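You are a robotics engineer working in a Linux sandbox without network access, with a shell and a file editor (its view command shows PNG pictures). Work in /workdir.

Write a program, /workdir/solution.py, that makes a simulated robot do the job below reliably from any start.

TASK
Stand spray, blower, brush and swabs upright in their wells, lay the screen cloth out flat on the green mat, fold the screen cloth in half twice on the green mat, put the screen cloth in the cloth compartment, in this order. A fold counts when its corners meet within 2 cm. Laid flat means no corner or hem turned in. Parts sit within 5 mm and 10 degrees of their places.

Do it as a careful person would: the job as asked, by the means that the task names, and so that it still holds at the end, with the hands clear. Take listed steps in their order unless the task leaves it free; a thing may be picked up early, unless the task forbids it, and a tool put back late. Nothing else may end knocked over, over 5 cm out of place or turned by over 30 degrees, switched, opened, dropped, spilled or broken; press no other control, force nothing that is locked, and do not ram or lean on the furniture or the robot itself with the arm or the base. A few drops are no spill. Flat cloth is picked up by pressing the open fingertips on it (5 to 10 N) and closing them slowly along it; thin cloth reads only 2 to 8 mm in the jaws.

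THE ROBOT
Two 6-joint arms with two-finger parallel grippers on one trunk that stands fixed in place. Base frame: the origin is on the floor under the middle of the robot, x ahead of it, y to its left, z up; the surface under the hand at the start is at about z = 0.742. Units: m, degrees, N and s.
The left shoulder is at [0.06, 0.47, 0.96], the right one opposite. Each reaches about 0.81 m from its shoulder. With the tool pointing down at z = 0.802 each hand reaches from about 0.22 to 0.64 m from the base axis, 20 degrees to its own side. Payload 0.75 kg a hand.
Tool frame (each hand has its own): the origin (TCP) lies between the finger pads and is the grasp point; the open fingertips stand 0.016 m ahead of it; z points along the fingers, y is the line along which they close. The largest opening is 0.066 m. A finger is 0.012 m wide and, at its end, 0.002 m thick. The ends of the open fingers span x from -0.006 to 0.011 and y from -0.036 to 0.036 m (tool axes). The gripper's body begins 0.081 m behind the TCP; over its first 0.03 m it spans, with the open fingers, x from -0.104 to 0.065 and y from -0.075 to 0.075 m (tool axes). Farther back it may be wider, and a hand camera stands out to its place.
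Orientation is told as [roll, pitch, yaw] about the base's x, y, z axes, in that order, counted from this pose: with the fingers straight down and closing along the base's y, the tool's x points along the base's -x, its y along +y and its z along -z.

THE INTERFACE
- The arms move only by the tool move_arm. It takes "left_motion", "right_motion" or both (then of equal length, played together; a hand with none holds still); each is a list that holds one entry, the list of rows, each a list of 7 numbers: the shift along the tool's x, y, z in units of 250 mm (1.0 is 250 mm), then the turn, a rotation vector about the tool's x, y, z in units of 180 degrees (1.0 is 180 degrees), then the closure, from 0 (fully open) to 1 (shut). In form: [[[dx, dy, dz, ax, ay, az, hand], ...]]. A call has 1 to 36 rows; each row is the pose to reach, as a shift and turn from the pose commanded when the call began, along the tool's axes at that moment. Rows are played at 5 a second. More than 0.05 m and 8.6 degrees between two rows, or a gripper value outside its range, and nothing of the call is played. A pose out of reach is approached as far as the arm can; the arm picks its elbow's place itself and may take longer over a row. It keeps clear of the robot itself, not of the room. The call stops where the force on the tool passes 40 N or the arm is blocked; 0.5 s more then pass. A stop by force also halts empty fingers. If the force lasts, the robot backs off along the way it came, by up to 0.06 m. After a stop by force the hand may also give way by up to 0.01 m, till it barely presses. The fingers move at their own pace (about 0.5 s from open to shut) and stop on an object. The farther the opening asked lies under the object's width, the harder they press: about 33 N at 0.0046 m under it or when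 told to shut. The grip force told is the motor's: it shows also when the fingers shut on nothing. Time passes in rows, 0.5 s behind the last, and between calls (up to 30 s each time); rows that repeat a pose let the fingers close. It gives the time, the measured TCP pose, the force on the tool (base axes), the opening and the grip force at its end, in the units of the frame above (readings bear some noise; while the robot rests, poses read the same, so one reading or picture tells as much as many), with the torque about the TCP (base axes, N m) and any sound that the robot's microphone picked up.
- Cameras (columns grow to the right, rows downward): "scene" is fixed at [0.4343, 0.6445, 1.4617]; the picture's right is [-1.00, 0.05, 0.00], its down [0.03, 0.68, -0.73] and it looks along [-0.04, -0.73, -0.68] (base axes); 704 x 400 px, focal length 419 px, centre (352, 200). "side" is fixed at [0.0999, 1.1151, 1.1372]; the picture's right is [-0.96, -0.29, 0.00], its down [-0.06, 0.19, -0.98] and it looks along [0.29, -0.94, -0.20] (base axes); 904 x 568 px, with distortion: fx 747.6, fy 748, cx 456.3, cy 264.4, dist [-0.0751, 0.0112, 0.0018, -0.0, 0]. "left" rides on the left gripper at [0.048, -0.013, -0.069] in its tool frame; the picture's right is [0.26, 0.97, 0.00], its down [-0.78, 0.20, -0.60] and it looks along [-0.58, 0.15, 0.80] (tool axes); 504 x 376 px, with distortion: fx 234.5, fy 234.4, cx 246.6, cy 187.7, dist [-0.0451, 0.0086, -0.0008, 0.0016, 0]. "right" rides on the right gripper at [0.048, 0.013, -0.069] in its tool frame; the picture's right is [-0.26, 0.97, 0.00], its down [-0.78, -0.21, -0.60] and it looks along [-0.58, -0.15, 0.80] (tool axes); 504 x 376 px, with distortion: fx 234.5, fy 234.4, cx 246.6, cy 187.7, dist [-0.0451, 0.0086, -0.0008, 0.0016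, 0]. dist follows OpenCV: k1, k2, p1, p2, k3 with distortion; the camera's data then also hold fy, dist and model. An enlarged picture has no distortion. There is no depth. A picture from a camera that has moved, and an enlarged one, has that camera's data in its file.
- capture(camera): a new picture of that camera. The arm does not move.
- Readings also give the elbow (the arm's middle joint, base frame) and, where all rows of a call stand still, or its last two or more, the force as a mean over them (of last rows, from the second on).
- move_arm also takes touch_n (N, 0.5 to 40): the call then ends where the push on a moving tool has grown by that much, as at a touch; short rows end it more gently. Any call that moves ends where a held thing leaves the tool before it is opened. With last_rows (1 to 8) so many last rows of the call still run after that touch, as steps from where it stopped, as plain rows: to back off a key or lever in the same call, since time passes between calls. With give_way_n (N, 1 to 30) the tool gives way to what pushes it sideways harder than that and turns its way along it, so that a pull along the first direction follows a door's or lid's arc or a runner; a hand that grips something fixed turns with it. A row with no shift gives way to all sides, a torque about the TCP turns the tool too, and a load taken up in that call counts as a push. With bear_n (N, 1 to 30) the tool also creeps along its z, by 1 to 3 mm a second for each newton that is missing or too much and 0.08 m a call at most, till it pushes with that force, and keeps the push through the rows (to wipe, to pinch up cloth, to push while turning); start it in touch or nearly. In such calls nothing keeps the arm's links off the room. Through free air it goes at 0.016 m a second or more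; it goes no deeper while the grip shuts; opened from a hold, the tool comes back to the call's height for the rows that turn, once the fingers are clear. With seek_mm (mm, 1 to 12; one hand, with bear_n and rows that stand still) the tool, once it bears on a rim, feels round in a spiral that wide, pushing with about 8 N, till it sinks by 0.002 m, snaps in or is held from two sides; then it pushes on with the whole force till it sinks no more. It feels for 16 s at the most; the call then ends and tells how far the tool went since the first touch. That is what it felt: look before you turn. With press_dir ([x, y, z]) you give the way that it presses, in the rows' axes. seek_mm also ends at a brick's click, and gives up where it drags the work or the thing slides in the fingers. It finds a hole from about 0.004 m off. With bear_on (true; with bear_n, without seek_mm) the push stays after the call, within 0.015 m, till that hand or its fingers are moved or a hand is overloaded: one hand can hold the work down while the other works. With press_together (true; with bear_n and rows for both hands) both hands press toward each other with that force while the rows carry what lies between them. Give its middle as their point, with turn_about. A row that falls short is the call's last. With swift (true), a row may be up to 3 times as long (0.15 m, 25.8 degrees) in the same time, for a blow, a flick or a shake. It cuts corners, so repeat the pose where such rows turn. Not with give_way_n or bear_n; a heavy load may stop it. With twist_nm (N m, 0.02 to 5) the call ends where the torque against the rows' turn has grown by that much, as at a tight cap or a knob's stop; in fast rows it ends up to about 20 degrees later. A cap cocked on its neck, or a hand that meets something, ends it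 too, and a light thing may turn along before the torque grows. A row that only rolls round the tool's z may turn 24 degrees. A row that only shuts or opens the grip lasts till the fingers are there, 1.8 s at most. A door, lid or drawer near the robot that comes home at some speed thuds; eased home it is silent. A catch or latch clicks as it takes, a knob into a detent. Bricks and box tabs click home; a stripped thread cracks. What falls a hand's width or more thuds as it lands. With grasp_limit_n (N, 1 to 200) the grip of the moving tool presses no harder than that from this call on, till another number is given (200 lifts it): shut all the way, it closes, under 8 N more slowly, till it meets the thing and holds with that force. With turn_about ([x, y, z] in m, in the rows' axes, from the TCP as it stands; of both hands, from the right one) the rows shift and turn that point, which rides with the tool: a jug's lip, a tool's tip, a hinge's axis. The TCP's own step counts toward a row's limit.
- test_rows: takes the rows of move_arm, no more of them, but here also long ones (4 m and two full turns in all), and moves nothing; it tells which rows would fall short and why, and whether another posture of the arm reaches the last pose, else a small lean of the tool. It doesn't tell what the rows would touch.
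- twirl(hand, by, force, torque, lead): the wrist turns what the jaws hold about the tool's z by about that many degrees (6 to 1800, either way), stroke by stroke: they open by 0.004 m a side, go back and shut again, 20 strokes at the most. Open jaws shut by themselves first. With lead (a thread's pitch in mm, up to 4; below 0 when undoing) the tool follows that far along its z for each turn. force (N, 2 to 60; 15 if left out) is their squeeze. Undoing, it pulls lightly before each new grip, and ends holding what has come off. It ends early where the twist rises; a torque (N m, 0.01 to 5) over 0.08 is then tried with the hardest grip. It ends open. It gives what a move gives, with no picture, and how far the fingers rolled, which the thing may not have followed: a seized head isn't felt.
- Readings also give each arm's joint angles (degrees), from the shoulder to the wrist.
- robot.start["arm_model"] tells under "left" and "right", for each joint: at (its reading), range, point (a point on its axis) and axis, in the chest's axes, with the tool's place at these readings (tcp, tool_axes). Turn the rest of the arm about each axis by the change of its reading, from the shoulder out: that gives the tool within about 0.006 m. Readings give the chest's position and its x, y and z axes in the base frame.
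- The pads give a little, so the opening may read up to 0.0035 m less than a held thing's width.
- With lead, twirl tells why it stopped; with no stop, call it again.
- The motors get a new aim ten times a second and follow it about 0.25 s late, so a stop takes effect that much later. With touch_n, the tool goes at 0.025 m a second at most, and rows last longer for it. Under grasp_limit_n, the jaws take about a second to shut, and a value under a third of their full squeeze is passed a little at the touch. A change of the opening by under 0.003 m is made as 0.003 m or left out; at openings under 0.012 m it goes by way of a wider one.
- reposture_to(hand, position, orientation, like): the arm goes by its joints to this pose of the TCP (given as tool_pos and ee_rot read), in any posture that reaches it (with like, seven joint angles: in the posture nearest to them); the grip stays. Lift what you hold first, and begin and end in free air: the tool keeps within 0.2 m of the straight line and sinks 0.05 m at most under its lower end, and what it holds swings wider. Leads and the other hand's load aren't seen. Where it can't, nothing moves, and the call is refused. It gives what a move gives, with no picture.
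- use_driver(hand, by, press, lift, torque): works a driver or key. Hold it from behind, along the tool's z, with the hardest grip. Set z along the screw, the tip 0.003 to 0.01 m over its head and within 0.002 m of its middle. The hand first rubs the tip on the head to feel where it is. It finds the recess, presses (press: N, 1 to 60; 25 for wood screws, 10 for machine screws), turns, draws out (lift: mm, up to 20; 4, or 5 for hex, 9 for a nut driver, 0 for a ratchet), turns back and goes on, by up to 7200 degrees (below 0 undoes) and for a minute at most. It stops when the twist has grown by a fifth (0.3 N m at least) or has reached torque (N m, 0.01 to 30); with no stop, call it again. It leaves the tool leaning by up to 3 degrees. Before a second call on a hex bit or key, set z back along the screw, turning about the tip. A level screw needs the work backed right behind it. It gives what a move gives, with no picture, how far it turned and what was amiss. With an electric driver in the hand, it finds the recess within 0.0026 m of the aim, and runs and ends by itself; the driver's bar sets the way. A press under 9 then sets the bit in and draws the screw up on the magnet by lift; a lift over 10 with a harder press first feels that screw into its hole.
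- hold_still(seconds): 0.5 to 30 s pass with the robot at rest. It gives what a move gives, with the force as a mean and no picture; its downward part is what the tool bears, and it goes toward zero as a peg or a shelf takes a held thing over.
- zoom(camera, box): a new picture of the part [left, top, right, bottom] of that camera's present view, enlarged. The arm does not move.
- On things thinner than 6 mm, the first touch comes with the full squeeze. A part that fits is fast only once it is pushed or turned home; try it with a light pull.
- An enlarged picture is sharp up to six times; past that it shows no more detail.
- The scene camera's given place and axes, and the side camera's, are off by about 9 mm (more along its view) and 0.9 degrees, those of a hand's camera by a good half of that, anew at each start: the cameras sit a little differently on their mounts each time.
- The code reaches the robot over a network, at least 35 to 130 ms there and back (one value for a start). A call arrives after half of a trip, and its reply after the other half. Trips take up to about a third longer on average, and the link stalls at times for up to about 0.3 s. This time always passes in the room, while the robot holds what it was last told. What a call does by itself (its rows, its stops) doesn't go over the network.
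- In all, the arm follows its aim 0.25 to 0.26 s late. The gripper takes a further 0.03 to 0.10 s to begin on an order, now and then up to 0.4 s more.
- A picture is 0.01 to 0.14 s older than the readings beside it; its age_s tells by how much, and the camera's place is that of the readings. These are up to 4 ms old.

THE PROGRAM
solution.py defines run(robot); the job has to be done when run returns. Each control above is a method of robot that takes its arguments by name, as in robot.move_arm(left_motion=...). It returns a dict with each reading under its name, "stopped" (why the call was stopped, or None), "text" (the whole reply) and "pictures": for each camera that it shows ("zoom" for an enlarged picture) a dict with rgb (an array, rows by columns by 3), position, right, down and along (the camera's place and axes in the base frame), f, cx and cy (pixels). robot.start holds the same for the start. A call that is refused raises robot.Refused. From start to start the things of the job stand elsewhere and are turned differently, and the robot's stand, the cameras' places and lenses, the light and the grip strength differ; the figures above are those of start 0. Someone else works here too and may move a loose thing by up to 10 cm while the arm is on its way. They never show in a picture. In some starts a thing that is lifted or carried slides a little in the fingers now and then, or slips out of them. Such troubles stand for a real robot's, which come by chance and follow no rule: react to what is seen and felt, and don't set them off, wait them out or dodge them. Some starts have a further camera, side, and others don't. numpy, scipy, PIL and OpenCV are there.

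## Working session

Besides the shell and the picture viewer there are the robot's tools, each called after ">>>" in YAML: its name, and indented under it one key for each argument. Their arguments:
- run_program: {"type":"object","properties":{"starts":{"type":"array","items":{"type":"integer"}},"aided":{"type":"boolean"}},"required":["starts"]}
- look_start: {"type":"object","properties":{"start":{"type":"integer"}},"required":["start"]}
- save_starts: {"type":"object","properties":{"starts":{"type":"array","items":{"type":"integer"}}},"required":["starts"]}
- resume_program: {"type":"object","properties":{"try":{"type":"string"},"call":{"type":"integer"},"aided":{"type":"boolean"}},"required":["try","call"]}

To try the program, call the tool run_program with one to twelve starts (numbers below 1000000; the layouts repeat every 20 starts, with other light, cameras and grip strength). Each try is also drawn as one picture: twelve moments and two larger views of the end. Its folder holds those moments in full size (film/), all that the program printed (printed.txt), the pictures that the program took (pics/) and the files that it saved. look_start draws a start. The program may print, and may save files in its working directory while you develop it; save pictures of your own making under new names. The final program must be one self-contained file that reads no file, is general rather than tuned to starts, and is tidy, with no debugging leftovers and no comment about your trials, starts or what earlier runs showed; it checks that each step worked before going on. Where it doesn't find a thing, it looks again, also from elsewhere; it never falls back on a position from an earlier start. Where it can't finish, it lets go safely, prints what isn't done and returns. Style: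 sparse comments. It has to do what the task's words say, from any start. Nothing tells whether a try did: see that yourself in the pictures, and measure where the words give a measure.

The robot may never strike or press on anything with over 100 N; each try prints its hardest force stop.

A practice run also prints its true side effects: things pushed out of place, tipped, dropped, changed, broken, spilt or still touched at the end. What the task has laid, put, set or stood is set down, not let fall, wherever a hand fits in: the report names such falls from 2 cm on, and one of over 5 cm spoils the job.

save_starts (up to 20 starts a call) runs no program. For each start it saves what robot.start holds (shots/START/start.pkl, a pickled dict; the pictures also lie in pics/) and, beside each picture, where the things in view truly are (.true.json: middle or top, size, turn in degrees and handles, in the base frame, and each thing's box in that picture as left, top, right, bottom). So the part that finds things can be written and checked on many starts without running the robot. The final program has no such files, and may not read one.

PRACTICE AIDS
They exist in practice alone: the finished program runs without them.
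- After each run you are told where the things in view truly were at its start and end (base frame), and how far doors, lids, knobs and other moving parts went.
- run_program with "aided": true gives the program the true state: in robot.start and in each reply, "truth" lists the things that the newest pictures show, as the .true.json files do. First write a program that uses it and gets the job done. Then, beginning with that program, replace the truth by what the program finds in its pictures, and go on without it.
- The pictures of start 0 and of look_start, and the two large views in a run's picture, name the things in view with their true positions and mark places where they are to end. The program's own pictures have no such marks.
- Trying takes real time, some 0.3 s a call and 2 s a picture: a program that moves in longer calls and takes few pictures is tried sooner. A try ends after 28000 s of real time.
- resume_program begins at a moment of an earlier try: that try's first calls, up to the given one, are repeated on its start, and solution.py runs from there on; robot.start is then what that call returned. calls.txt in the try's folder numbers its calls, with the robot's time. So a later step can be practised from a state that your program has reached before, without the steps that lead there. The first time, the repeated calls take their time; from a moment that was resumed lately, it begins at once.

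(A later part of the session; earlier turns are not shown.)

```bash
cd /workdir && cat src/a_geometry.py src/b_arms.py
```

```text
"""Packs a cleaning kit: four upright items into their wells, then the cloth, flattened and folded twice."""
import itertools
from collections import namedtuple

import cv2
import numpy as np
from scipy.ndimage import gaussian_filter, map_coordinates
from scipy.optimize import least_squares
from scipy.spatial import cKDTree
from scipy.spatial.transform import Rotation

HANDS = ("left", "right")
TABLE_Z = 0.740
MAT_Z = 0.742
UP = np.array([0.0, 0.0, 1.0])
POINTING_DOWN = np.diag([-1.0, 1.0, -1.0])
JAW = 0.066
TIP = 0.016


class GiveUp(Exception):
    """A step could not be done."""


class Lost(Exception):
    """A thing is not where it should be, on the table or in a hand."""


# ---------------------------------------------------------------- geometry

def norm(v):
    return np.linalg.norm(v, axis=-1)


def unit(v):
    v = np.asarray(v, float)
    return v / np.maximum(norm(v), 1e-12)[..., None]


def rotation(vector):
    return cv2.Rodrigues(np.asarray(vector, float))[0]


def turn_between(a, b):
    """Rotation vector, in base axes, that takes orientation a to b."""
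    return Rotation.from_matrix(b @ a.T).as_rotvec()


def yawed(degrees):
    return rotation(UP * np.radians(degrees))


def facing(heading, lean=0.0, spin=0.0):
    """Fingers down, rolled by spin, then leaning towards the heading."""
    return yawed(heading) @ rotation([0, -np.radians(lean), 0]) @ yawed(spin) @ POINTING_DOWN


def tilt_of(pose):
    """Rotation vector that takes fingers pointing down to those of the pose."""
    axis = np.cross(-UP, pose[1][:, 2])
    return unit(axis) * np.arctan2(norm(axis), -pose[1][2, 2])


def lean_of(pose):
    return np.degrees(norm(tilt_of(pose)))


def raised(pose, height):
    return pose[0] + height * UP, pose[1]


def tip_of(pose):
    return pose[0] + TIP * pose[1][:, 2]


def bearing(v):
    return np.degrees(np.arctan2(v[1], v[0]))


def towards(degrees):
    return np.array([np.cos(np.radians(degrees)), np.sin(np.radians(degrees))])


def wrap(degrees, period=360.0):
    return (degrees + period / 2) % period - period / 2


def at(xy, z):
    return np.array([xy[0], xy[1], z], float)


def left_of(v):
    return np.stack([-v[..., 1], v[..., 0]], -1)


def blobs(mask, least=1):
    """Connected parts of a mask, largest first."""
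    count, labels, stats, _ = cv2.connectedComponentsWithStats(mask.astype(np.uint8))
    order = 1 + np.argsort(-stats[1:, cv2.CC_STAT_AREA])
    return [labels == k for k in order if stats[k, cv2.CC_STAT_AREA] >= least]


def morph(mask, operation, size):
    kernel = cv2.getStructuringElement(cv2.MORPH_ELLIPSE, (size, size))
    return cv2.morphologyEx(mask.astype(np.uint8), operation, kernel) > 0


def sample(image, pixels, outside=np.nan):
    where = np.moveaxis(np.asarray(pixels)[..., ::-1], -1, 0)
    return map_coordinates(image, where, order=1, cval=outside)


class View:
    """A picture and the pose of the camera that took it."""

    def __init__(self, picture):
        self.rgb, self.cache = picture["rgb"], {}
        self.size = np.array(self.rgb.shape[1::-1])
        self.focal = np.array([picture["f"], picture.get("fy", picture["f"])])
        self.centre = np.array([picture["cx"], picture["cy"]]) - 0.5
        self.dist = np.asarray(picture.get("dist", np.zeros(5)), float)
        u, _, v = np.linalg.svd(np.array([picture["right"], picture["down"], picture["along"]]).T)
        self.told = (np.array(picture["position"], float), u @ v)
        self.position, self.axes = self.told

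    def project(self, points, pose=None):
        position, axes = pose or (self.position, self.axes)
        c = (np.asarray(points) - position) @ axes
        depth = np.maximum(c[..., 2], 1e-4)
        x, y = c[..., 0] / depth, c[..., 1] / depth
        k1, k2, p1, p2, k3 = self.dist
        r = np.minimum(x * x + y * y, 3.0)
        s = 1 + r * (k1 + r * (k2 + r * k3))
        near = r < 3.0
        xd = x * s + near * (2 * p1 * x * y + p2 * (r + 2 * x * x))
        yd = y * s + near * (p1 * (r + 2 * y * y) + 2 * p2 * x * y)
        return np.stack([xd, yd], -1) * self.focal + self.centre

    def rays(self, pixels):
        pixels = np.asarray(pixels, float)
        flat = ((pixels - self.centre) / self.focal).reshape(-1, 1, 2)
        flat = cv2.undistortPoints(flat, np.eye(3), self.dist).reshape(pixels.shape)
        return unit(np.concatenate([flat, np.ones(flat.shape[:-1] + (1,))], -1) @ self.axes.T)

    def on_plane(self, pixels, z):
        rays = self.rays(pixels)
        return self.position + rays * ((z - self.position[2]) / np.minimum(rays[..., 2:], -1e-3))

    def scale(self, point):
        """Pixels to the metre at this point."""
        return self.focal[0] / norm(point - self.position)

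    def inside(self, pixels, margin=0):
        return np.all((pixels >= margin) & (pixels <= self.size - 1 - margin), -1)

    def shows(self, points):
        """Whether points are in the picture and not behind an arm or the camera's own fingers."""
        rays = unit(points - self.position)
        free = self.inside(self.project(points), 2)
        for centre, radius in self.balls:
            free &= rays @ (centre - self.position) < np.sqrt(max(norm(centre - self.position) ** 2 - radius ** 2, 0))
        if self.tool is not None:
            eye, rays = (self.position - self.tool[0]) @ self.tool[1], rays @ self.tool[1]
            depth = (points - self.tool[0]) @ self.tool[1][:, 2]
            for back in np.linspace(0, 0.075, 22):
                p = eye + rays * ((TIP + 0.003 - back - eye[2]) / np.maximum(rays[..., 2:], 0.01))
                beyond = abs(p[..., 1]) - self.gap / 2
                free &= ((depth < p[..., 2]) | (abs(p[..., 0] - 0.001) > 0.009 + 0.2 * back)
                         | (beyond < -0.0015) | (beyond > 0.008 + 0.6 * back))
        return free

    def logs(self, blur):
        if blur not in self.cache:
            self.cache[blur] = cv2.split(np.log(cv2.GaussianBlur(self.rgb.astype(np.float32), (0, 0), blur) + 3))
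        return self.cache[blur]

    def colours(self, blur=0.8):
        """Log brightness and the log ratios red/green and blue/green."""
        red, green, blue = self.logs(blur)
        return (red + green + blue) / 3, red - green, blue - green


class Raster:
    """A grid on a level plane, onto which views are warped. Rows run along x, columns along y."""

    def __init__(self, low, high, step):
        self.low, self.step = np.asarray(low, float), step
        self.shape = tuple(np.ceil((np.asarray(high) - self.low) / step).astype(int))
        self.xy = self.low + np.moveaxis(np.indices(self.shape), 0, -1) * step

    def warp(self, view, image, z, outside=0):
        pixels = view.project(np.dstack([self.xy, np.full(self.shape, z)]))
        pixels = np.clip(pixels, -1e4, 1e4).astype(np.float32)
        return cv2.remap(image.astype(np.float32), pixels, None, cv2.INTER_LINEAR, borderValue=[outside] * 3)

    def cells(self, xy):
        """Points as (column, row), the order that OpenCV uses."""
        return ((np.asarray(xy)[..., :2] - self.low) / self.step)[..., ::-1]

    def points(self, cells):
        return self.low + np.asarray(cells, float)[..., ::-1] * self.step
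# ---------------------------------------------------------------- arms

JOINTS = [0, 1, 3, 4, 5, 6]
# How far each joint trails its aim, by friction and by droop: a fixed part and a part per N m.
FRICTION = np.radians([[0.17, 0.50, 0.48, 0.17, 0.24, 0.20], [0, 0.10, 0, 0, 0, 0]])
DROOP = np.radians([[0, 0.25, 0, 0, 0, 0], [0, 0.17, 0.11, 0.7, 0.38, 0]])
# Error terms of an arm: joint zeros, sag per N m, stand shift, camera shift, camera turn.
ERROR_MEAN = np.r_[np.zeros(6), np.radians([0, 0.04, 0.13, 0, -0.3, 0]), np.zeros(9)]
ERROR_SPREAD = np.r_[np.radians([1, 1, 1, 3, 1.5, 3]), np.radians([0.01, 0.03, 0.05, 0.3, 0.2, 0.1]),
                     [0.003] * 3, [0.005] * 3, np.radians([0.5] * 3)]


class Arm:
    """Kinematics of one arm, with the errors between its readings and its true pose."""

    def __init__(self, side, start):
        model = start["arm_model"][side]
        chest, chest_axes = np.array(start["chest position"]), np.array(start["chest axes"]).T
        self.side = side
        self.zero = np.radians(model["at"])[JOINTS]
        self.limits = np.radians(model["range"])[JOINTS]
        self.pivots = chest + np.array(model["point"])[JOINTS] @ chest_axes.T
        self.hinges = unit(np.array(model["axis"])[JOINTS] @ chest_axes.T)
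        u, _, v = np.linalg.svd(chest_axes @ np.array(model["tool_axes"]).T)
        self.home = (chest + chest_axes @ model["tcp"], u @ v)
        self.shoulder = self.pivots[1]
        self.hand_length = norm(self.home[0] - self.pivots[4])
        self.links = norm(np.diff(self.pivots[[1, 2, 4]], axis=0))
        self.span = self.links.sum()
        upper, lower = unit(np.diff(self.pivots[[1, 2, 4]], axis=0))
        self.straight_elbow = self.zero[2] - np.arccos(upper @ lower)
        position, axes = View(start["pictures"][side]).told
        tcp = np.array(start[side + "_tool_pos"])
        self.mount = (self.home[1].T @ (position - tcp), self.home[1].T @ axes)
        self.errors = ERROR_MEAN.copy()
        self.joints = self.zero.copy()
        self.read(start)
        self.wanted = self.joints.copy()
        self.aim = self.forward(self.joints)[:2]
        self.aim_known = False
        self.goal = self.pose
        self.closure = float(np.clip(1 - self.gap / JAW, 0, 1))

    def forward(self, joints):
        turn, shift, pivots, hinges = np.eye(3), np.zeros(3), [], []
        for pivot, hinge, angle in zip(self.pivots, self.hinges, joints - self.zero):
            pivots.append(turn @ pivot + shift)
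            hinges.append(turn @ hinge)
            step = rotation(hinge * angle)
            shift = shift + turn @ (pivot - step @ pivot)
            turn = turn @ step
        return turn @ self.home[0] + shift, turn @ self.home[1], np.array(pivots), np.array(hinges)

    def inverse(self, position, axes, joints):
        stretch = position - self.hand_length * axes[:, 2] - self.shoulder
        position = position - unit(stretch) * max(0.0, norm(stretch) - self.span + 0.001)
        for _ in range(25):
            p, r, pivots, hinges = self.forward(joints)
            miss = np.r_[position - p, turn_between(r, axes)]
            if norm(miss) < 2e-5:
                break
            jacobian = np.vstack([np.cross(hinges, p - pivots).T, hinges.T])
            step = np.linalg.solve(jacobian.T @ jacobian + 1e-5 * np.eye(6), jacobian.T @ miss)
            joints = joints + step * min(1.0, 0.3 / norm(step))
            joints[2] = max(joints[2], self.straight_elbow + 0.05)
        return joints

    def torques(self, joints):
        tcp, axes, pivots, hinges = self.forward(joints)
        centres = np.array([pivots[0], *((pivots[1:5] + pivots[2:6]) / 2), tcp - axes @ [0.01, 0, 0.095]])
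        weights = -9.81 * np.outer([0, 0.8, 0.35, 0.4, 0.12, 0.55], UP)
        return np.array([np.cross(centres[j:] - pivots[j], weights[j:]).sum(0) @ hinges[j] for j in range(6)])

    def servo_aim(self, joints, way):
        """The joint aim that brings the arm to these joints when it moves this way (-1 to 1 for each)."""
        load = self.torques(joints)
        return joints - DROOP[0] - DROOP[1] * load + way * (FRICTION[0] + FRICTION[1] * abs(load))

    def true_pose(self, joints, errors=None, torques=None):
        errors = self.errors if errors is None else errors
        torques = self.torques(joints) if torques is None else torques
        position, axes = self.forward(joints + errors[:6] + errors[6:12] * torques)[:2]
        return position + errors[12:15], axes

    def joints_for(self, pose, seed):
        """The joint readings at which the tool truly has this pose."""
        joints = self.inverse(pose[0] - self.errors[12:15], pose[1], seed + self.errors[:6]) - self.errors[:6]
        return joints - self.errors[6:12] * self.torques(joints)

    def camera(self, tool, errors=None):
        errors = self.errors if errors is None else errors
        return (tool[0] + tool[1] @ (self.mount[0] + errors[15:18]),
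                tool[1] @ rotation(errors[18:21]) @ self.mount[1])

    def joints_of(self, view):
        axes = view.told[1] @ self.mount[1].T
        return self.inverse(view.told[0] - axes @ self.mount[0], axes, self.joints)

    def read(self, reply):
        axes = Rotation.from_euler("xyz", reply[self.side + "_ee_rot"], degrees=True).as_matrix() @ POINTING_DOWN
        rough = np.radians(reply[self.side + "_joint angles"])[JOINTS]
        self.joints = self.inverse(np.array(reply[self.side + "_tool_pos"]), axes, rough)
        self.gap = reply[self.side + "_finger_gap"]

    @property
    def pose(self):
        return self.true_pose(self.joints)

    def outward(self, point):
        return bearing(np.asarray(point)[:2] - self.shoulder[:2])

    def can(self, pose):
        """Whether the pose is in reach, clear of the joints' ends and of a straight wrist."""
        position, axes = pose
        stretch = position - self.hand_length * axes[:, 2] - self.shoulder
        length, (upper, lower) = norm(stretch), self.links
        if not 0.19 < length < self.span - 0.014:
            return False
        rise = np.arcsin(stretch[2] / length)
        raised = rise + np.arccos((upper ** 2 + length ** 2 - lower ** 2) / (2 * upper * length))
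        slope = rise - np.arccos((lower ** 2 + length ** 2 - upper ** 2) / (2 * lower * length))
        out = unit(at(stretch, 0))
        forearm = out * np.cos(slope) + UP * np.sin(slope)
        hinge = unit(np.cross(forearm, axes[:, 2]))
        return (raised > np.radians(11) and hinge @ np.cross(UP, out) > -0.5 and hinge @ axes[:, 1] > -0.93
                and np.cos(np.radians(119)) < forearm @ axes[:, 2] < np.cos(np.radians(20)))

    def reach(self, point, yaw=None, least=0, most=70, ahead=0.0):
        """The pose at a point that leans outward no more than it has to, or None."""
        out = self.outward(point)
        for lean in np.arange(least, most + 0.1, 2):
            axes = facing(out, lean, 0 if yaw is None else yaw - out)
            if self.can((point - ahead * axes[:, 2], axes)):
                return point - ahead * axes[:, 2], axes
        return None

    def level(self, point, yaw):
        """The most upright pose that has both fingertips at the height of the point, or None."""
        for lean in sorted(range(-30, 41, 2), key=abs):
            axes = facing(yaw, lean)
            if self.can((point - TIP * axes[:, 2], axes)):
                return point - TIP * axes[:, 2], axes
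        return None

    def bulk(self):
        """Balls, as (centre, radius), that enclose the arm and the hand."""
        tcp, axes = self.pose
        joints = self.forward(self.joints + self.errors[:6])[2][[1, 2, 4]]
        chain = np.vstack([self.shoulder - 0.1 * UP, joints, tcp - 0.12 * axes[:, 2]])
        balls = [(p, 0.07) for a, b in zip(chain, chain[1:]) for p in np.linspace(a, b, 6)]
        return balls + [(tcp + axes @ [x, 0, z], radius) for x, z, radius in (
            (-0.05, -0.13, 0.1), (0.02, -0.11, 0.09), (0.06, -0.075, 0.045), (0, -0.055, 0.03 + self.gap / 2),
            (0, -0.025, 0.02 + self.gap / 2), (0, 0.003, 0.015 + self.gap / 2))]

    def above(self, pose, height):
        """A pose higher up with the same yaw."""
        return self.reach(pose[0] + height * UP, self.yaw(pose)) or (pose[0] + height * UP, pose[1])

    def yaw(self, pose):
        return bearing(-(rotation(-tilt_of(pose)) @ pose[1])[:, 0])

    def blend(self, a, b, part):
        """Orientation between two poses; the roll goes the way round that the wrist allows."""
        def split(pose):
            out = self.outward(pose[0])
            return np.r_[tilt_of(pose), out + wrap(self.yaw(pose) - out)]
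        mixed = split(a) * (1 - part) + split(b) * part
        return rotation(mixed[:3]) @ facing(mixed[3])

    def line(self, start, end, count):
        return [(start[0] + (end[0] - start[0]) * k / count, self.blend(start, end, k / count))
                for k in range(1, count + 1)]

    def rows_needed(self, start, end, speed):
        path = [start] + self.line(start, end, 4)
        turn = sum(norm(turn_between(a[1], b[1])) for a, b in zip(path, path[1:]))
        return max(1, int(np.ceil(max(norm(end[0] - start[0]) / (speed / 5), np.degrees(turn) / 6.5))))


class Rig:
    """The robot, moved and looked through in true coordinates."""

    def __init__(self, robot):
        self.robot = robot
        self.arms = {side: Arm(side, robot.start) for side in HANDS}
        self.scene = View(robot.start["pictures"]["scene"]).told
        self.reply = robot.start

    def take(self, reply):
        self.reply = reply
        for arm in self.arms.values():
            arm.read(reply)
        return reply

    def send(self, plans, **options):
        """Plays lists of (joint aims, closure). Gives the reason of a stop, or None."""
        rows = {side: [(*self.arms[side].forward(q)[:2], closure) for q, closure in plan]
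                for side, plan in plans.items()}
        last = {side: self.arms[side].aim for side in plans}
        steps = []
        for row in zip(*rows.values()):
            row = dict(zip(rows, row))
            turns = {side: turn_between(last[side][1], row[side][1]) for side in row}
            longest = max(max(norm(row[s][0] - last[s][0]) / 0.049, norm(turns[s]) / 0.147) for s in row)
            parts = 1 + int(longest / (3 if options.get("swift") else 1))
            for part in np.arange(1, parts + 1) / parts:
                steps.append({s: (last[s][0] + (row[s][0] - last[s][0]) * part,
                                  rotation(turns[s] * part) @ last[s][1], row[s][2]) for s in row})
            last = row
        for chunk in np.array_split(np.arange(len(steps)), -(-len(steps) // 36)):
            motions = {}
            for side in plans:
                origin, axes = self.arms[side].aim
                motions[side + "_motion"] = [[
                    [*map(float, axes.T @ (p - origin) / 0.25), *map(float, axes.T @ turn_between(axes, r) / np.pi),
                     float(np.clip(closure, 0, 1))] for p, r, closure in (steps[k][side] for k in chunk)]]
            stopped = self.take(self.robot.move_arm(**motions, **options))["stopped"]
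            for side in plans:
                arm = self.arms[side]
                arm.aim, arm.closure = steps[chunk[-1]][side][:2], steps[chunk[-1]][side][2]
                if stopped:
                    arm.aim, arm.goal, arm.wanted = arm.forward(arm.joints)[:2], arm.pose, arm.joints
                    arm.aim_known = False
            if stopped:
                return stopped
        return None

    def follow(self, paths, closures=None, relax=True, **options):
        """Follows equally long lists of true poses, leading each joint by its friction."""
        plans = {}
        for side, path in paths.items():
            arm = self.arms[side]
            joints, ways = [arm.wanted], [np.zeros(6)]
            for pose in path:
                joints.append(arm.joints_for(pose, joints[-1]))
                ways.append(np.clip(ways[-1] + (joints[-1] - joints[-2]) / np.radians(0.3), -1, 1))
            shut = np.broadcast_to((closures or {}).get(side, arm.closure), len(path))
            plans[side] = [(arm.servo_aim(q, way), c) for q, way, c in zip(joints[1:], ways[1:], shut)]
            if relax:
                plans[side] += [plans[side][-1]] * 2 + [(arm.servo_aim(joints[-1], 0), shut[-1])]
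            arm.goal, arm.wanted = path[-1], joints[-1]
        return self.send(plans, **options)

    def move(self, speed=0.17, closures=None, relax=True, **routes):
        """Goes in straight lines through a pose, or a list of poses, for each hand given."""
        routes = {side: route if isinstance(route, list) else [route] for side, route in routes.items()}
        paths = {side: [self.arms[side].goal] for side in routes}
        for side in routes:
            arm = self.arms[side]
            if not arm.aim_known and arm.goal[0][2] > TABLE_Z + 0.04:
                self.synchronise(side)
        for leg in zip(*routes.values()):
            count = max(self.arms[side].rows_needed(paths[side][-1], end, speed) for side, end in zip(routes, leg))
            for side, end in zip(routes, leg):
                paths[side] += self.arms[side].line(paths[side][-1], end, count)
        stopped = self.follow({side: path[1:] for side, path in paths.items()}, closures, relax)
        for side in routes:
            arm = self.arms[side]
            if abs(arm.wanted - arm.joints).max() > np.radians(2.5) or norm(arm.pose[0] - arm.goal[0]) > 0.009:
                arm.aim_known = False
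        return stopped

    def settle(self, *sides, within=0.0012):
        """Nudges the joints until the tools are at their goals."""
        extra = {side: np.zeros(6) for side in sides}
        for side in sides:
            if not self.arms[side].aim_known and self.arms[side].goal[0][2] > TABLE_Z + 0.04:
                self.synchronise(side)
        for _ in range(4):
            plans = {}
            for side in sides:
                arm = self.arms[side]
                miss = arm.wanted - arm.joints
                if norm(arm.pose[0] - arm.goal[0]) > within or norm(miss) > np.radians(1.0):
                    extra[side] = np.where(extra[side] * miss > 0, extra[side], 0) + 0.7 * miss.clip(-0.02, 0.02)
                    push = arm.servo_aim(arm.wanted + extra[side], 0.9 * np.tanh(miss / np.radians(0.04)))
                    plans[side] = [(push, arm.closure)] * 3 + [(arm.servo_aim(arm.wanted, 0), arm.closure)]
            if not plans or self.send(plans):
                return

    def home_in(self, side, poses):
        """Goes through poses that lie close together, adding at each what the joints fell short by before."""
        arm, way, extra = self.arms[side], np.zeros(6), np.zeros(6)
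        for pose in poses:
            joints = arm.joints_for(pose, arm.wanted)
            way = np.clip(way + (joints - arm.wanted) / np.radians(0.3), -1, 1)
            arm.goal, arm.wanted = pose, joints
            if self.send({side: [(arm.servo_aim(joints + extra, way), arm.closure)] * 2}):
                raise Lost
            extra += 0.7 * (joints - arm.joints).clip(-0.01, 0.01)
            log("  home", ((arm.pose[0] - pose[0]) * 1000).round(1), np.degrees(arm.joints - joints).round(2))

    def synchronise(self, side):
        """Makes the controller's aim known again; only in free air."""
        arm = self.arms[side]
        position, axes = arm.forward(arm.servo_aim(arm.wanted, 0))[:2]
        angles = Rotation.from_matrix(axes @ POINTING_DOWN).as_euler("xyz", degrees=True)
        like = np.zeros(7)
        like[JOINTS] = np.degrees(arm.wanted)
        try:
            self.take(self.robot.reposture_to(hand=side, position=position.tolist(), orientation=angles.tolist(),
                                              like=like.tolist()))
            arm.aim, arm.aim_known = (position, axes), True
        except self.robot.Refused:
            pass

    def jaws(self, openings, rows=2, **options):
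        """Sets the opening, in metres, of each hand given."""
        plans = {}
        for side, opening in openings.items():
            arm = self.arms[side]
            still = arm.inverse(*arm.aim, arm.wanted)
            plans[side] = [(still, closure) for closure in np.linspace(arm.closure, 1 - opening / JAW, rows + 1)[1:]]
        return self.send(plans, **options)

    def press(self, side, force, opening=None, rows=3, way=-UP, **options):
        """Bears with a force, straight down unless told otherwise, and may close the fingers meanwhile."""
        arm = self.arms[side]
        opening = JAW * (1 - arm.closure) if opening is None else opening
        aim = arm.aim
        stopped = self.jaws({side: opening}, rows, bear_n=force, press_dir=(way @ aim[1]).tolist(), **options)
        if not stopped:
            arm.aim = (aim[0] + way * (way @ (arm.forward(arm.joints)[0] - aim[0])), aim[1])
        arm.goal, arm.wanted, arm.aim_known = arm.pose, arm.joints, False
        return stopped

    def look(self, camera, box=None):
        if box is None:
            view = View(self.robot.capture(camera=camera)["pictures"][camera])
        else:
            view = View(self.robot.zoom(camera=camera, box=[int(v) for v in box])["pictures"]["zoom"])
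        view.camera, view.tool = camera, None
        view.balls = [ball for side in HANDS if side != camera for ball in self.arms[side].bulk()]
        if camera == "scene":
            view.position, view.axes = self.scene
        else:
            arm = self.arms[camera]
            view.joints, view.gap = arm.joints_of(view), arm.gap
            view.tool = arm.true_pose(view.joints)
            view.position, view.axes = arm.camera(view.tool)
        return view

    def look_at(self, camera, points, margin=1.15):
        """An enlarged picture that takes in these points."""
        frame = View(self.robot.start["pictures"][camera])
        pose = self.scene if camera == "scene" else self.arms[camera].camera(self.arms[camera].pose)
        pixels = np.clip(frame.project(points, pose), 0, frame.size)
        low, high = pixels.min(0), pixels.max(0)
        half = frame.size / 2 * np.clip(((high - low) * margin / frame.size).max(), 1 / 6, 1)
        middle = np.clip((low + high) / 2, half, frame.size - half)
        if half[0] > 0.45 * frame.size[0]:
            return self.look(camera)
        return self.look(camera, np.round(np.r_[middle - half, middle + half]))

    def lift(self, *sides, height=0.87):
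        """Raises those hands straight up that are lower than this."""
        low = {side: self.arms[side].goal for side in sides if self.arms[side].goal[0][2] < height - 0.01}
        if low:
            self.move(relax=False, **{side: [(pose[0] + 0.03 * UP, pose[1]), self.arms[side].above(pose, max(height - pose[0][2], 0.03))]
                                      for side, pose in low.items()})

    def vantage(self, side, target, distance):
        """A pose from which the hand's camera sees the target between the open fingers."""
        arm = self.arms[side]
        for lean in range(0, 62, 3):
            axes = facing(arm.outward(target), lean)
            pose = (target - axes @ (arm.mount[0] + distance * unit([-0.42, 0, 1])), axes)
            if arm.can(pose):
                return pose
        return self.parked(side)

    def parked(self, side):
        arm = self.arms[side]
        out = 12.0 if side == "left" else 0.0
        return at(arm.shoulder[:2] + 0.27 * towards(out), 1.03), facing(out)

    def park(self, *sides):
        self.move(speed=0.22, **{side: self.parked(side) for side in sides or HANDS})
```

```bash
cd /workdir && cat src/g_fingers.py
```

```text
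# ---------------------------------------------------------------- taking and putting down cloth

PINCH = 0.046
PINCH_DEPTH = 0.027
PINCH_FORCE = 7
EMPTY = 0.0006
SIGN = {"left": 1, "right": -1}

Grip = namedtuple("Grip", "cost pose way")


def other_than(side):
    return HANDS[side == "left"]


class Fingers:
    """The two hands as they take, carry and put down cloth."""

    def __init__(self, rig, obstacles):
        self.rig, self.arms, self.obstacles = rig, rig.arms, obstacles
        self.misses = 0

    def holding(self):
        return [side for side in HANDS if self.arms[side].closure > 0.9]

    def tip(self, side):
        return tip_of(self.arms[side].pose)

    def pose(self, side, point, yaw):
        """The pose with the fingertips at this point."""
        pose = self.arms[side].reach(point, yaw, ahead=TIP)
        if pose is None:
            raise Lost
        return pose

    def choose(self, side, hems, keys=(), swings=(0, 20, -20, 40, -40), opening=PINCH, depth=PINCH_DEPTH):
        """The best grip on one of these hems from which the keys, as (point, turn), can be reached; or None."""
        arm, grips = self.arms[side], []
        for (cost, point, way), swing, turn in itertools.product(hems, swings, (90, -90)):
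            closing = bearing(way) + swing
            middle = point + way * depth - towards(closing) * opening / 2
            pose = arm.level(at(middle, CLOTH_Z), closing + turn)
            if pose is None or middle[0] < 0.262 or room([pose, raised(pose, 0.05)], opening, self.obstacles) < 0.006:
                continue
            route = [pose, arm.reach(pose[0] + 0.12 * UP, closing + turn)]
            route += [arm.reach(key, closing + turn + more, ahead=TIP) for key, more in keys]
            if all(route):
                rolls = np.array([wrap(arm.yaw(step) - arm.outward(step[0])) for step in route])
                if abs(np.diff(rolls)).max() < 170:
                    grips.append(Grip(cost + abs(swing) / 20 + lean_of(pose) / 20 + abs(rolls).max() / 120, pose, towards(closing)))
        return min(grips, key=lambda grip: grip.cost, default=None)

    def touch(self, sheet, poses, opening=PINCH, height=0.002, reach=0.01):
        """Checks from close by where the cloth is, and presses the open fingertips on it."""
        rig = self.rig
        rig.move(speed=0.22, closures=dict.fromkeys(poses, 1 - opening / JAW),
                 **{side: self.arms[side].above(pose, 0.12) for side, pose in poses.items()})
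        if sheet:
            poses = {side: (pose[0] + at(sheet.shift_in(rig.look(side), tip_of(pose)[:2], reach), 0), pose[1])
                     for side, pose in poses.items()}
        stopped = rig.move(speed=0.14, **{side: raised(pose, height + 0.02) for side, pose in poses.items()})
        rig.settle(*poses, within=0.0015)
        if stopped or any(norm(self.arms[side].pose[0] - self.arms[side].goal[0]) > 0.008 for side in poses):
            raise Lost
        rig.move(speed=0.06, relax=False, **{side: raised(pose, height) for side, pose in poses.items()})
        for side in poses:
            rig.press(side, PINCH_FORCE, bear_on=True)

    def missed(self, sides):
        """Takes the push off these shut hands, and tells which of them are empty."""
        goals = {side: self.arms[side].goal for side in sides}
        for height in (0.004, 0.018):
            self.rig.move(speed=0.06, **{side: raised(goal, height) for side, goal in goals.items()})
        log("pinched", [(side, self.arms[side].gap) for side in sides])
        return [side for side in sides if self.arms[side].gap < EMPTY]

    def pinch(self, sheet, grips, opening=PINCH, height=0.002, tries=3):
        """Pinches the cloth up. A hand that misses tries again farther in."""
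        self.misses += 1
        for attempt in range(tries):
            self.touch(sheet, {side: (grip.pose[0] + at(grip.way, 0) * 0.004 * attempt, grip.pose[1])
                               for side, grip in grips.items()}, opening, height, 0.03 if attempt else 0.01)
            for side in grips:
                for rows in (6, 2, 2):
                    if not self.rig.press(side, PINCH_FORCE, 0.0, rows=rows):
                        break
            grips = {side: grips[side] for side in self.missed(grips)}
            if not grips:
                self.misses = 0
                return
        raise Lost

    def scoop(self, sheet, point, way, keys, opening=PINCH):
        """Takes all layers at an edge with the right hand: one finger stays on them, the other sweeps in."""
        arm = self.arms["right"]
        grip = self.choose("right", [(0, point, way)], keys, (0,), opening, opening - 0.006)
        if grip is None:
            raise Lost
        axes = rotation(np.radians(-3) * at(left_of(way), 0)) @ grip.pose[1]
        self.touch(sheet, {"right": (tip_of(grip.pose) - TIP * axes[:, 2], axes)}, opening)
        position, axes = arm.aim
        plan = [(arm.inverse(position + at(way, 0) * opening / 2 * part, axes, arm.wanted), arm.closure + (1 - arm.closure) * part)
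                for part in np.arange(1, 9) / 8]
        if self.rig.send({"right": plan}, bear_n=PINCH_FORCE, press_dir=(-UP @ axes).tolist()):
            self.rig.press("right", PINCH_FORCE, 0.0, rows=2)
        arm.aim = (at(arm.aim[0], arm.forward(arm.joints)[0][2]), arm.aim[1])
        arm.goal, arm.wanted, arm.aim_known = arm.pose, arm.joints, False
        if self.missed(["right"]):
            raise Lost
        return arm.yaw(grip.pose)

    def carry(self, speed, **routes):
        stopped = self.rig.move(speed=speed, **routes)
        if stopped or any(self.arms[side].gap < EMPTY for side in routes):
            raise Lost

    def release(self, *sides, opening=0.03):
        if sides:
            self.rig.jaws(dict.fromkeys(sides, opening), rows=3)
            self.rig.lift(*sides)

    def brush_off(self, ways, opening=0.03):
        """Lets go of hems that were carried over, and leaves along these ways so that they are pushed open."""
        self.rig.jaws(dict.fromkeys(ways, opening), rows=3)
        self.rig.move(speed=0.07, relax=False, **{
            side: self.pose(side, tip_of(self.arms[side].goal) + at(way * WIPE[1], WIPE[0]), self.arms[side].yaw(self.arms[side].goal))
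            for side, way in ways.items()})
        self.rig.lift(*ways)

    def put_down(self):
        """Lays down whatever still hangs from a hand, and lifts both hands clear."""
        self.release(*[side for side in self.holding() if self.arms[side].gap < EMPTY])
        sides = self.holding()
        high = [side for side in sides if self.tip(side)[2] > MAT_Z + 0.04]
        if len(sides) == 1 and high:
            self.rig.park(other_than(sides[0]))
        routes = {side: self.arms[side].reach(np.array([0.5, SIGN[side] * 0.08 - 0.03, MAT_Z + 0.015]),
                                              self.arms[side].yaw(self.arms[side].goal), ahead=TIP) for side in high}
        if routes and all(routes.values()):
            self.rig.move(**routes)
        self.release(*sides)
        self.rig.lift(*HANDS)


WIPE = [0.003, 0.042]
```

```bash
cd /workdir && cat src/h_spread.py
```

```text
# ---------------------------------------------------------------- spreading the cloth

# The fingertips' x from the mat's middle and their height as the cloth hangs and as it is laid.
HANG = (-0.1, 0.315)
LAY = [(-0.22, 0.295), (-0.16, 0.263), (0.08, 0.048), (0.118, 0.01)]


class Spreader:
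    """Works the cloth out of its heap until it lies flat on the mat."""

    def __init__(self, fingers, mat):
        self.fingers, self.rig, self.mat = fingers, fingers.rig, mat
        self.around, self.trail = mat.point([-0.1, 0.22]), None

    def look(self):
        sheet = see_cloth(self.rig, self.around, [side for side in HANDS if side not in self.fingers.holding()])
        self.around = sheet.centre
        note("look", self.rig, sheet)
        return sheet

    def draw_out(self, sheet, corner):
        """Hangs the cloth up by a corner, or else by its middle, and draws it out. Gives the hand that holds it."""
        if corner:
            hems, inward, swings = corner.hems(), corner.inward, (0, 20, -20)
        else:
            depth = cv2.distanceTransform(sheet.mask.astype(np.uint8), cv2.DIST_L2, 3)
            middle = sheet.grid.xy[np.unravel_index(depth.argmax(), depth.shape)]
            hems, inward, swings = [(0, middle, way) for way in towards(np.arange(0, 180, 30)).T], None, (0,)
        spot, choices = hems[0][1], []
        for side, sign in SIGN.items():
            turn = 0 if inward is None else wrap(-90 * sign - bearing(inward))
            top, end = np.array([0.35, -0.1 * sign]), np.array([0.35, 0.27 * sign])
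            keys = [(at(spot, 0.9), 0), (at((spot + top) / 2, 1.1), turn / 2), (at(top, 1.15), turn),
                    (at(end - [0, 0.03 * sign], 0.775), turn), (at(end, 0.758), turn)]
            grip = self.fingers.choose(side, hems, keys, swings)
            if grip:
                choices.append((side, grip, keys))
        if not choices:
            return None
        side, grip, keys = min(choices, key=lambda choice: choice[1].cost)
        self.rig.park(other_than(side))
        self.fingers.pinch(sheet if corner else None, {side: grip}, height=0.002 if corner else 0.012)
        self.around, self.trail = keys[-1][0][:2] - [0, 0.22 * SIGN[side]], None
        yaw = self.rig.arms[side].yaw(grip.pose)
        self.fingers.carry(0.19, **{side: [self.fingers.pose(side, key, yaw + turn) for key, turn in keys]})
        self.trail = np.array([0, -SIGN[side]])
        return side

    def lay_points(self, side, span, steps):
        """Fingertip places, from steps of (x from the mat's middle, height), with the hands this far apart."""
        return [at(self.mat.point([x, 0.026 + SIGN[side] * span / 2]), MAT_Z + height) for x, height in steps]

    def plan_lay(self, hems, held=None):
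        """The cost, the grips and the turn that bring two places on the cloth side by side; or None."""
        line = hems["left"][0][1] - hems["right"][0][1]
        turn, grips = wrap(self.mat.yaw + 90 - bearing(line)), {}
        if line[1] < -0.05:
            return None
        for side in HANDS:
            if side != held:
                keys = [(point, turn) for point in self.lay_points(side, norm(line), [HANG] + LAY)]
                grips[side] = self.fingers.choose(side, hems[side], keys)
                if grips[side] is None:
                    return None
        return abs(turn) / 60 + sum(grip.cost for grip in grips.values()), grips, turn

    def yaw_for(self, side, yaw, points):
        """The yaw nearest to this one that the hand can have at all these points."""
        for change in sorted(range(-180, 180, 15), key=abs):
            if all(self.rig.arms[side].reach(point, yaw + change, ahead=TIP) for point in points):
                return yaw + change
        raise Lost

    def hang_and_lay(self, turn, hang, steps):
        """Hangs what both hands hold up between them, pulls it taut and carries it through these steps."""
        fingers, arms = self.fingers, self.rig.arms
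        self.around, self.trail = self.mat.point([-0.03, 0.03]), None
        span = norm(fingers.tip("left") - fingers.tip("right"))
        yaws = {side: self.yaw_for(side, arm.yaw(arm.goal) + turn, self.lay_points(side, span, [hang] + steps))
                for side, arm in arms.items()}

        def routes(steps):
            return {side: [fingers.pose(side, point, yaws[side]) for point in self.lay_points(side, span, steps)]
                    for side in HANDS}

        fingers.carry(0.17, **{side: [arms[side].above(arms[side].goal, 0.06)] + route for side, route in routes([hang]).items()})
        for _ in range(2):
            self.rig.press("right", 2, rows=15, way=-at(self.mat.axes[1], 0))
            span, before = norm(fingers.tip("left") - fingers.tip("right")) - 0.002, span
            if span < before + 0.035:
                break
        log("span", span, [arm.gap for arm in arms.values()])
        note("hung", self.rig)
        fingers.carry(0.17, **routes(steps[:1]))
        fingers.carry(0.14, **routes(steps[1:]))
        self.trail = unit(self.mat.axes[0] * (steps[0][0] - steps[-1][0]))

    def lag(self, sheet, point):
        """How far a point lies from the end that hung lowest. That end is a true corner, and not a fold."""
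        return np.inf if self.trail is None else (sheet.outline @ self.trail).max() - point @ self.trail

    def lay_by_best(self, sheet, pairs, held=None, finish=True):
        """Lays the cloth by the best of these pairs of holds, given as (cost, left one, right one)."""
        def plans():
            for cost, left, right in sorted(pairs, key=lambda pair: pair[0])[:60]:
                line = left.point - right.point
                plan = self.plan_lay({"left": left.hems(-line), "right": right.hems(line)}, held)
                if plan:
                    log("  plan", round(cost + plan[0], 2), round(cost, 2), [(type(h).__name__, h.point, round(float(h.flaw), 2)) for h in (left, right)], "turn", round(plan[2]))
                    yield cost + plan[0], *plan[1:]

        plan = min(itertools.islice(plans(), 6), key=lambda plan: plan[0], default=None)
        if plan is None:
            return False
        _, grips, turn = plan
        self.fingers.pinch(sheet, grips)
        self.hang_and_lay(turn, HANG, LAY)
        if finish:
            arms = self.rig.arms
            ways = {side: towards(bearing(grip.way) + arms[side].yaw(arms[side].goal) - arms[side].yaw(grip.pose))
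                    for side, grip in grips.items()}
            ways = {side: way for side, way in ways.items() if way[0] > 0.7}
            if ways and WIPE[1]:
                self.fingers.release(*[side for side in HANDS if side not in ways])
                self.fingers.brush_off(ways)
        return True

    def lay_by_hem(self, sheet, held=None):
        """Lays the cloth by two holds that look like the ends of one hem, if there are such."""
        holds, spread, pairs = sheet.holds(), sheet.area / CLOTH ** 2, []
        holds += [v for v in sheet.vertices if v.flaw >= CLEAN and self.lag(sheet, v.tip) < 0.02 and 50 < v.angle < 130]
        ends = {side: [Hold(self.fingers.tip(side)[:2])] if side == held else holds for side in HANDS}
        for left, right in itertools.product(*ends.values()):
            span = norm(left.point - right.point)
            if not (0.19 if held else 0.21) < span < CLOTH + 0.012:
                continue
            trailing = any(self.lag(sheet, hold.point) < 0.05 and (held or isinstance(hold, Vertex)) for hold in (left, right))
            if spread > 0.76 or trailing and (held or spread > 0.53):
                sag = sheet.gap_to(np.linspace(left.point, right.point, 12)[2:-2]).max()
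                if sag < 0.03:
                    pairs.append((2 * (left.flaw + right.flaw) + sag / 0.012 + abs(CLOTH - 0.012 - span) / 0.04 - trailing, left, right))
        return self.lay_by_best(sheet, pairs, held)

    def widen(self, held):
        """With a corner in hand, lays the cloth by a hem near the opposite corner, then by the next corner."""
        sheet, anchor = self.look(), Hold(self.fingers.tip(held)[:2])
        reach = norm(sheet.outline - anchor.point)
        log("widen", held, reach.max())
        if reach.max() < 1.17 * CLOTH:
            return
        pairs = []
        for hold in sheet.holds(0.02):
            aside = norm(hold.point - sheet.outline[reach.argmax()])
            if abs(aside - 0.085) < 0.035:
                cost = abs(aside - 0.08) / 0.02 + 2 * hold.flaw - norm(hold.point - anchor.point) / 0.03
                pairs.append((cost, *(anchor, hold)[::SIGN[held]]))
        if self.lay_by_best(sheet, pairs, held, finish=False):
            self.fingers.release(other_than(held))
            self.lay_by_hem(self.look(), held)

    def step(self, sheet):
        """One move that brings the cloth nearer to lying flat. After misses it tries other holds."""
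        misses = self.fingers.misses
        if misses < 2 and self.lay_by_hem(sheet):
            return
        if self.trail is None:
            corners = [(v.flaw - 4 * norm(v.point - sheet.centre), v) for v in sheet.vertices if v.flaw < CLEAN]
        else:
            corners = [(v.flaw + self.lag(sheet, v.tip) / 0.025, v) for v in sheet.vertices if self.lag(sheet, v.tip) < 0.06]
        corners = [v for _, v in sorted(corners, key=lambda corner: corner[0])][max(0, misses - 1):]
        log("draw", self.trail, misses, [(v.point, round(v.flaw, 2)) for v in corners])
        held = next(filter(None, (self.draw_out(sheet, corner) for corner in corners + [None])), None)
        if held:
            self.widen(held)
```

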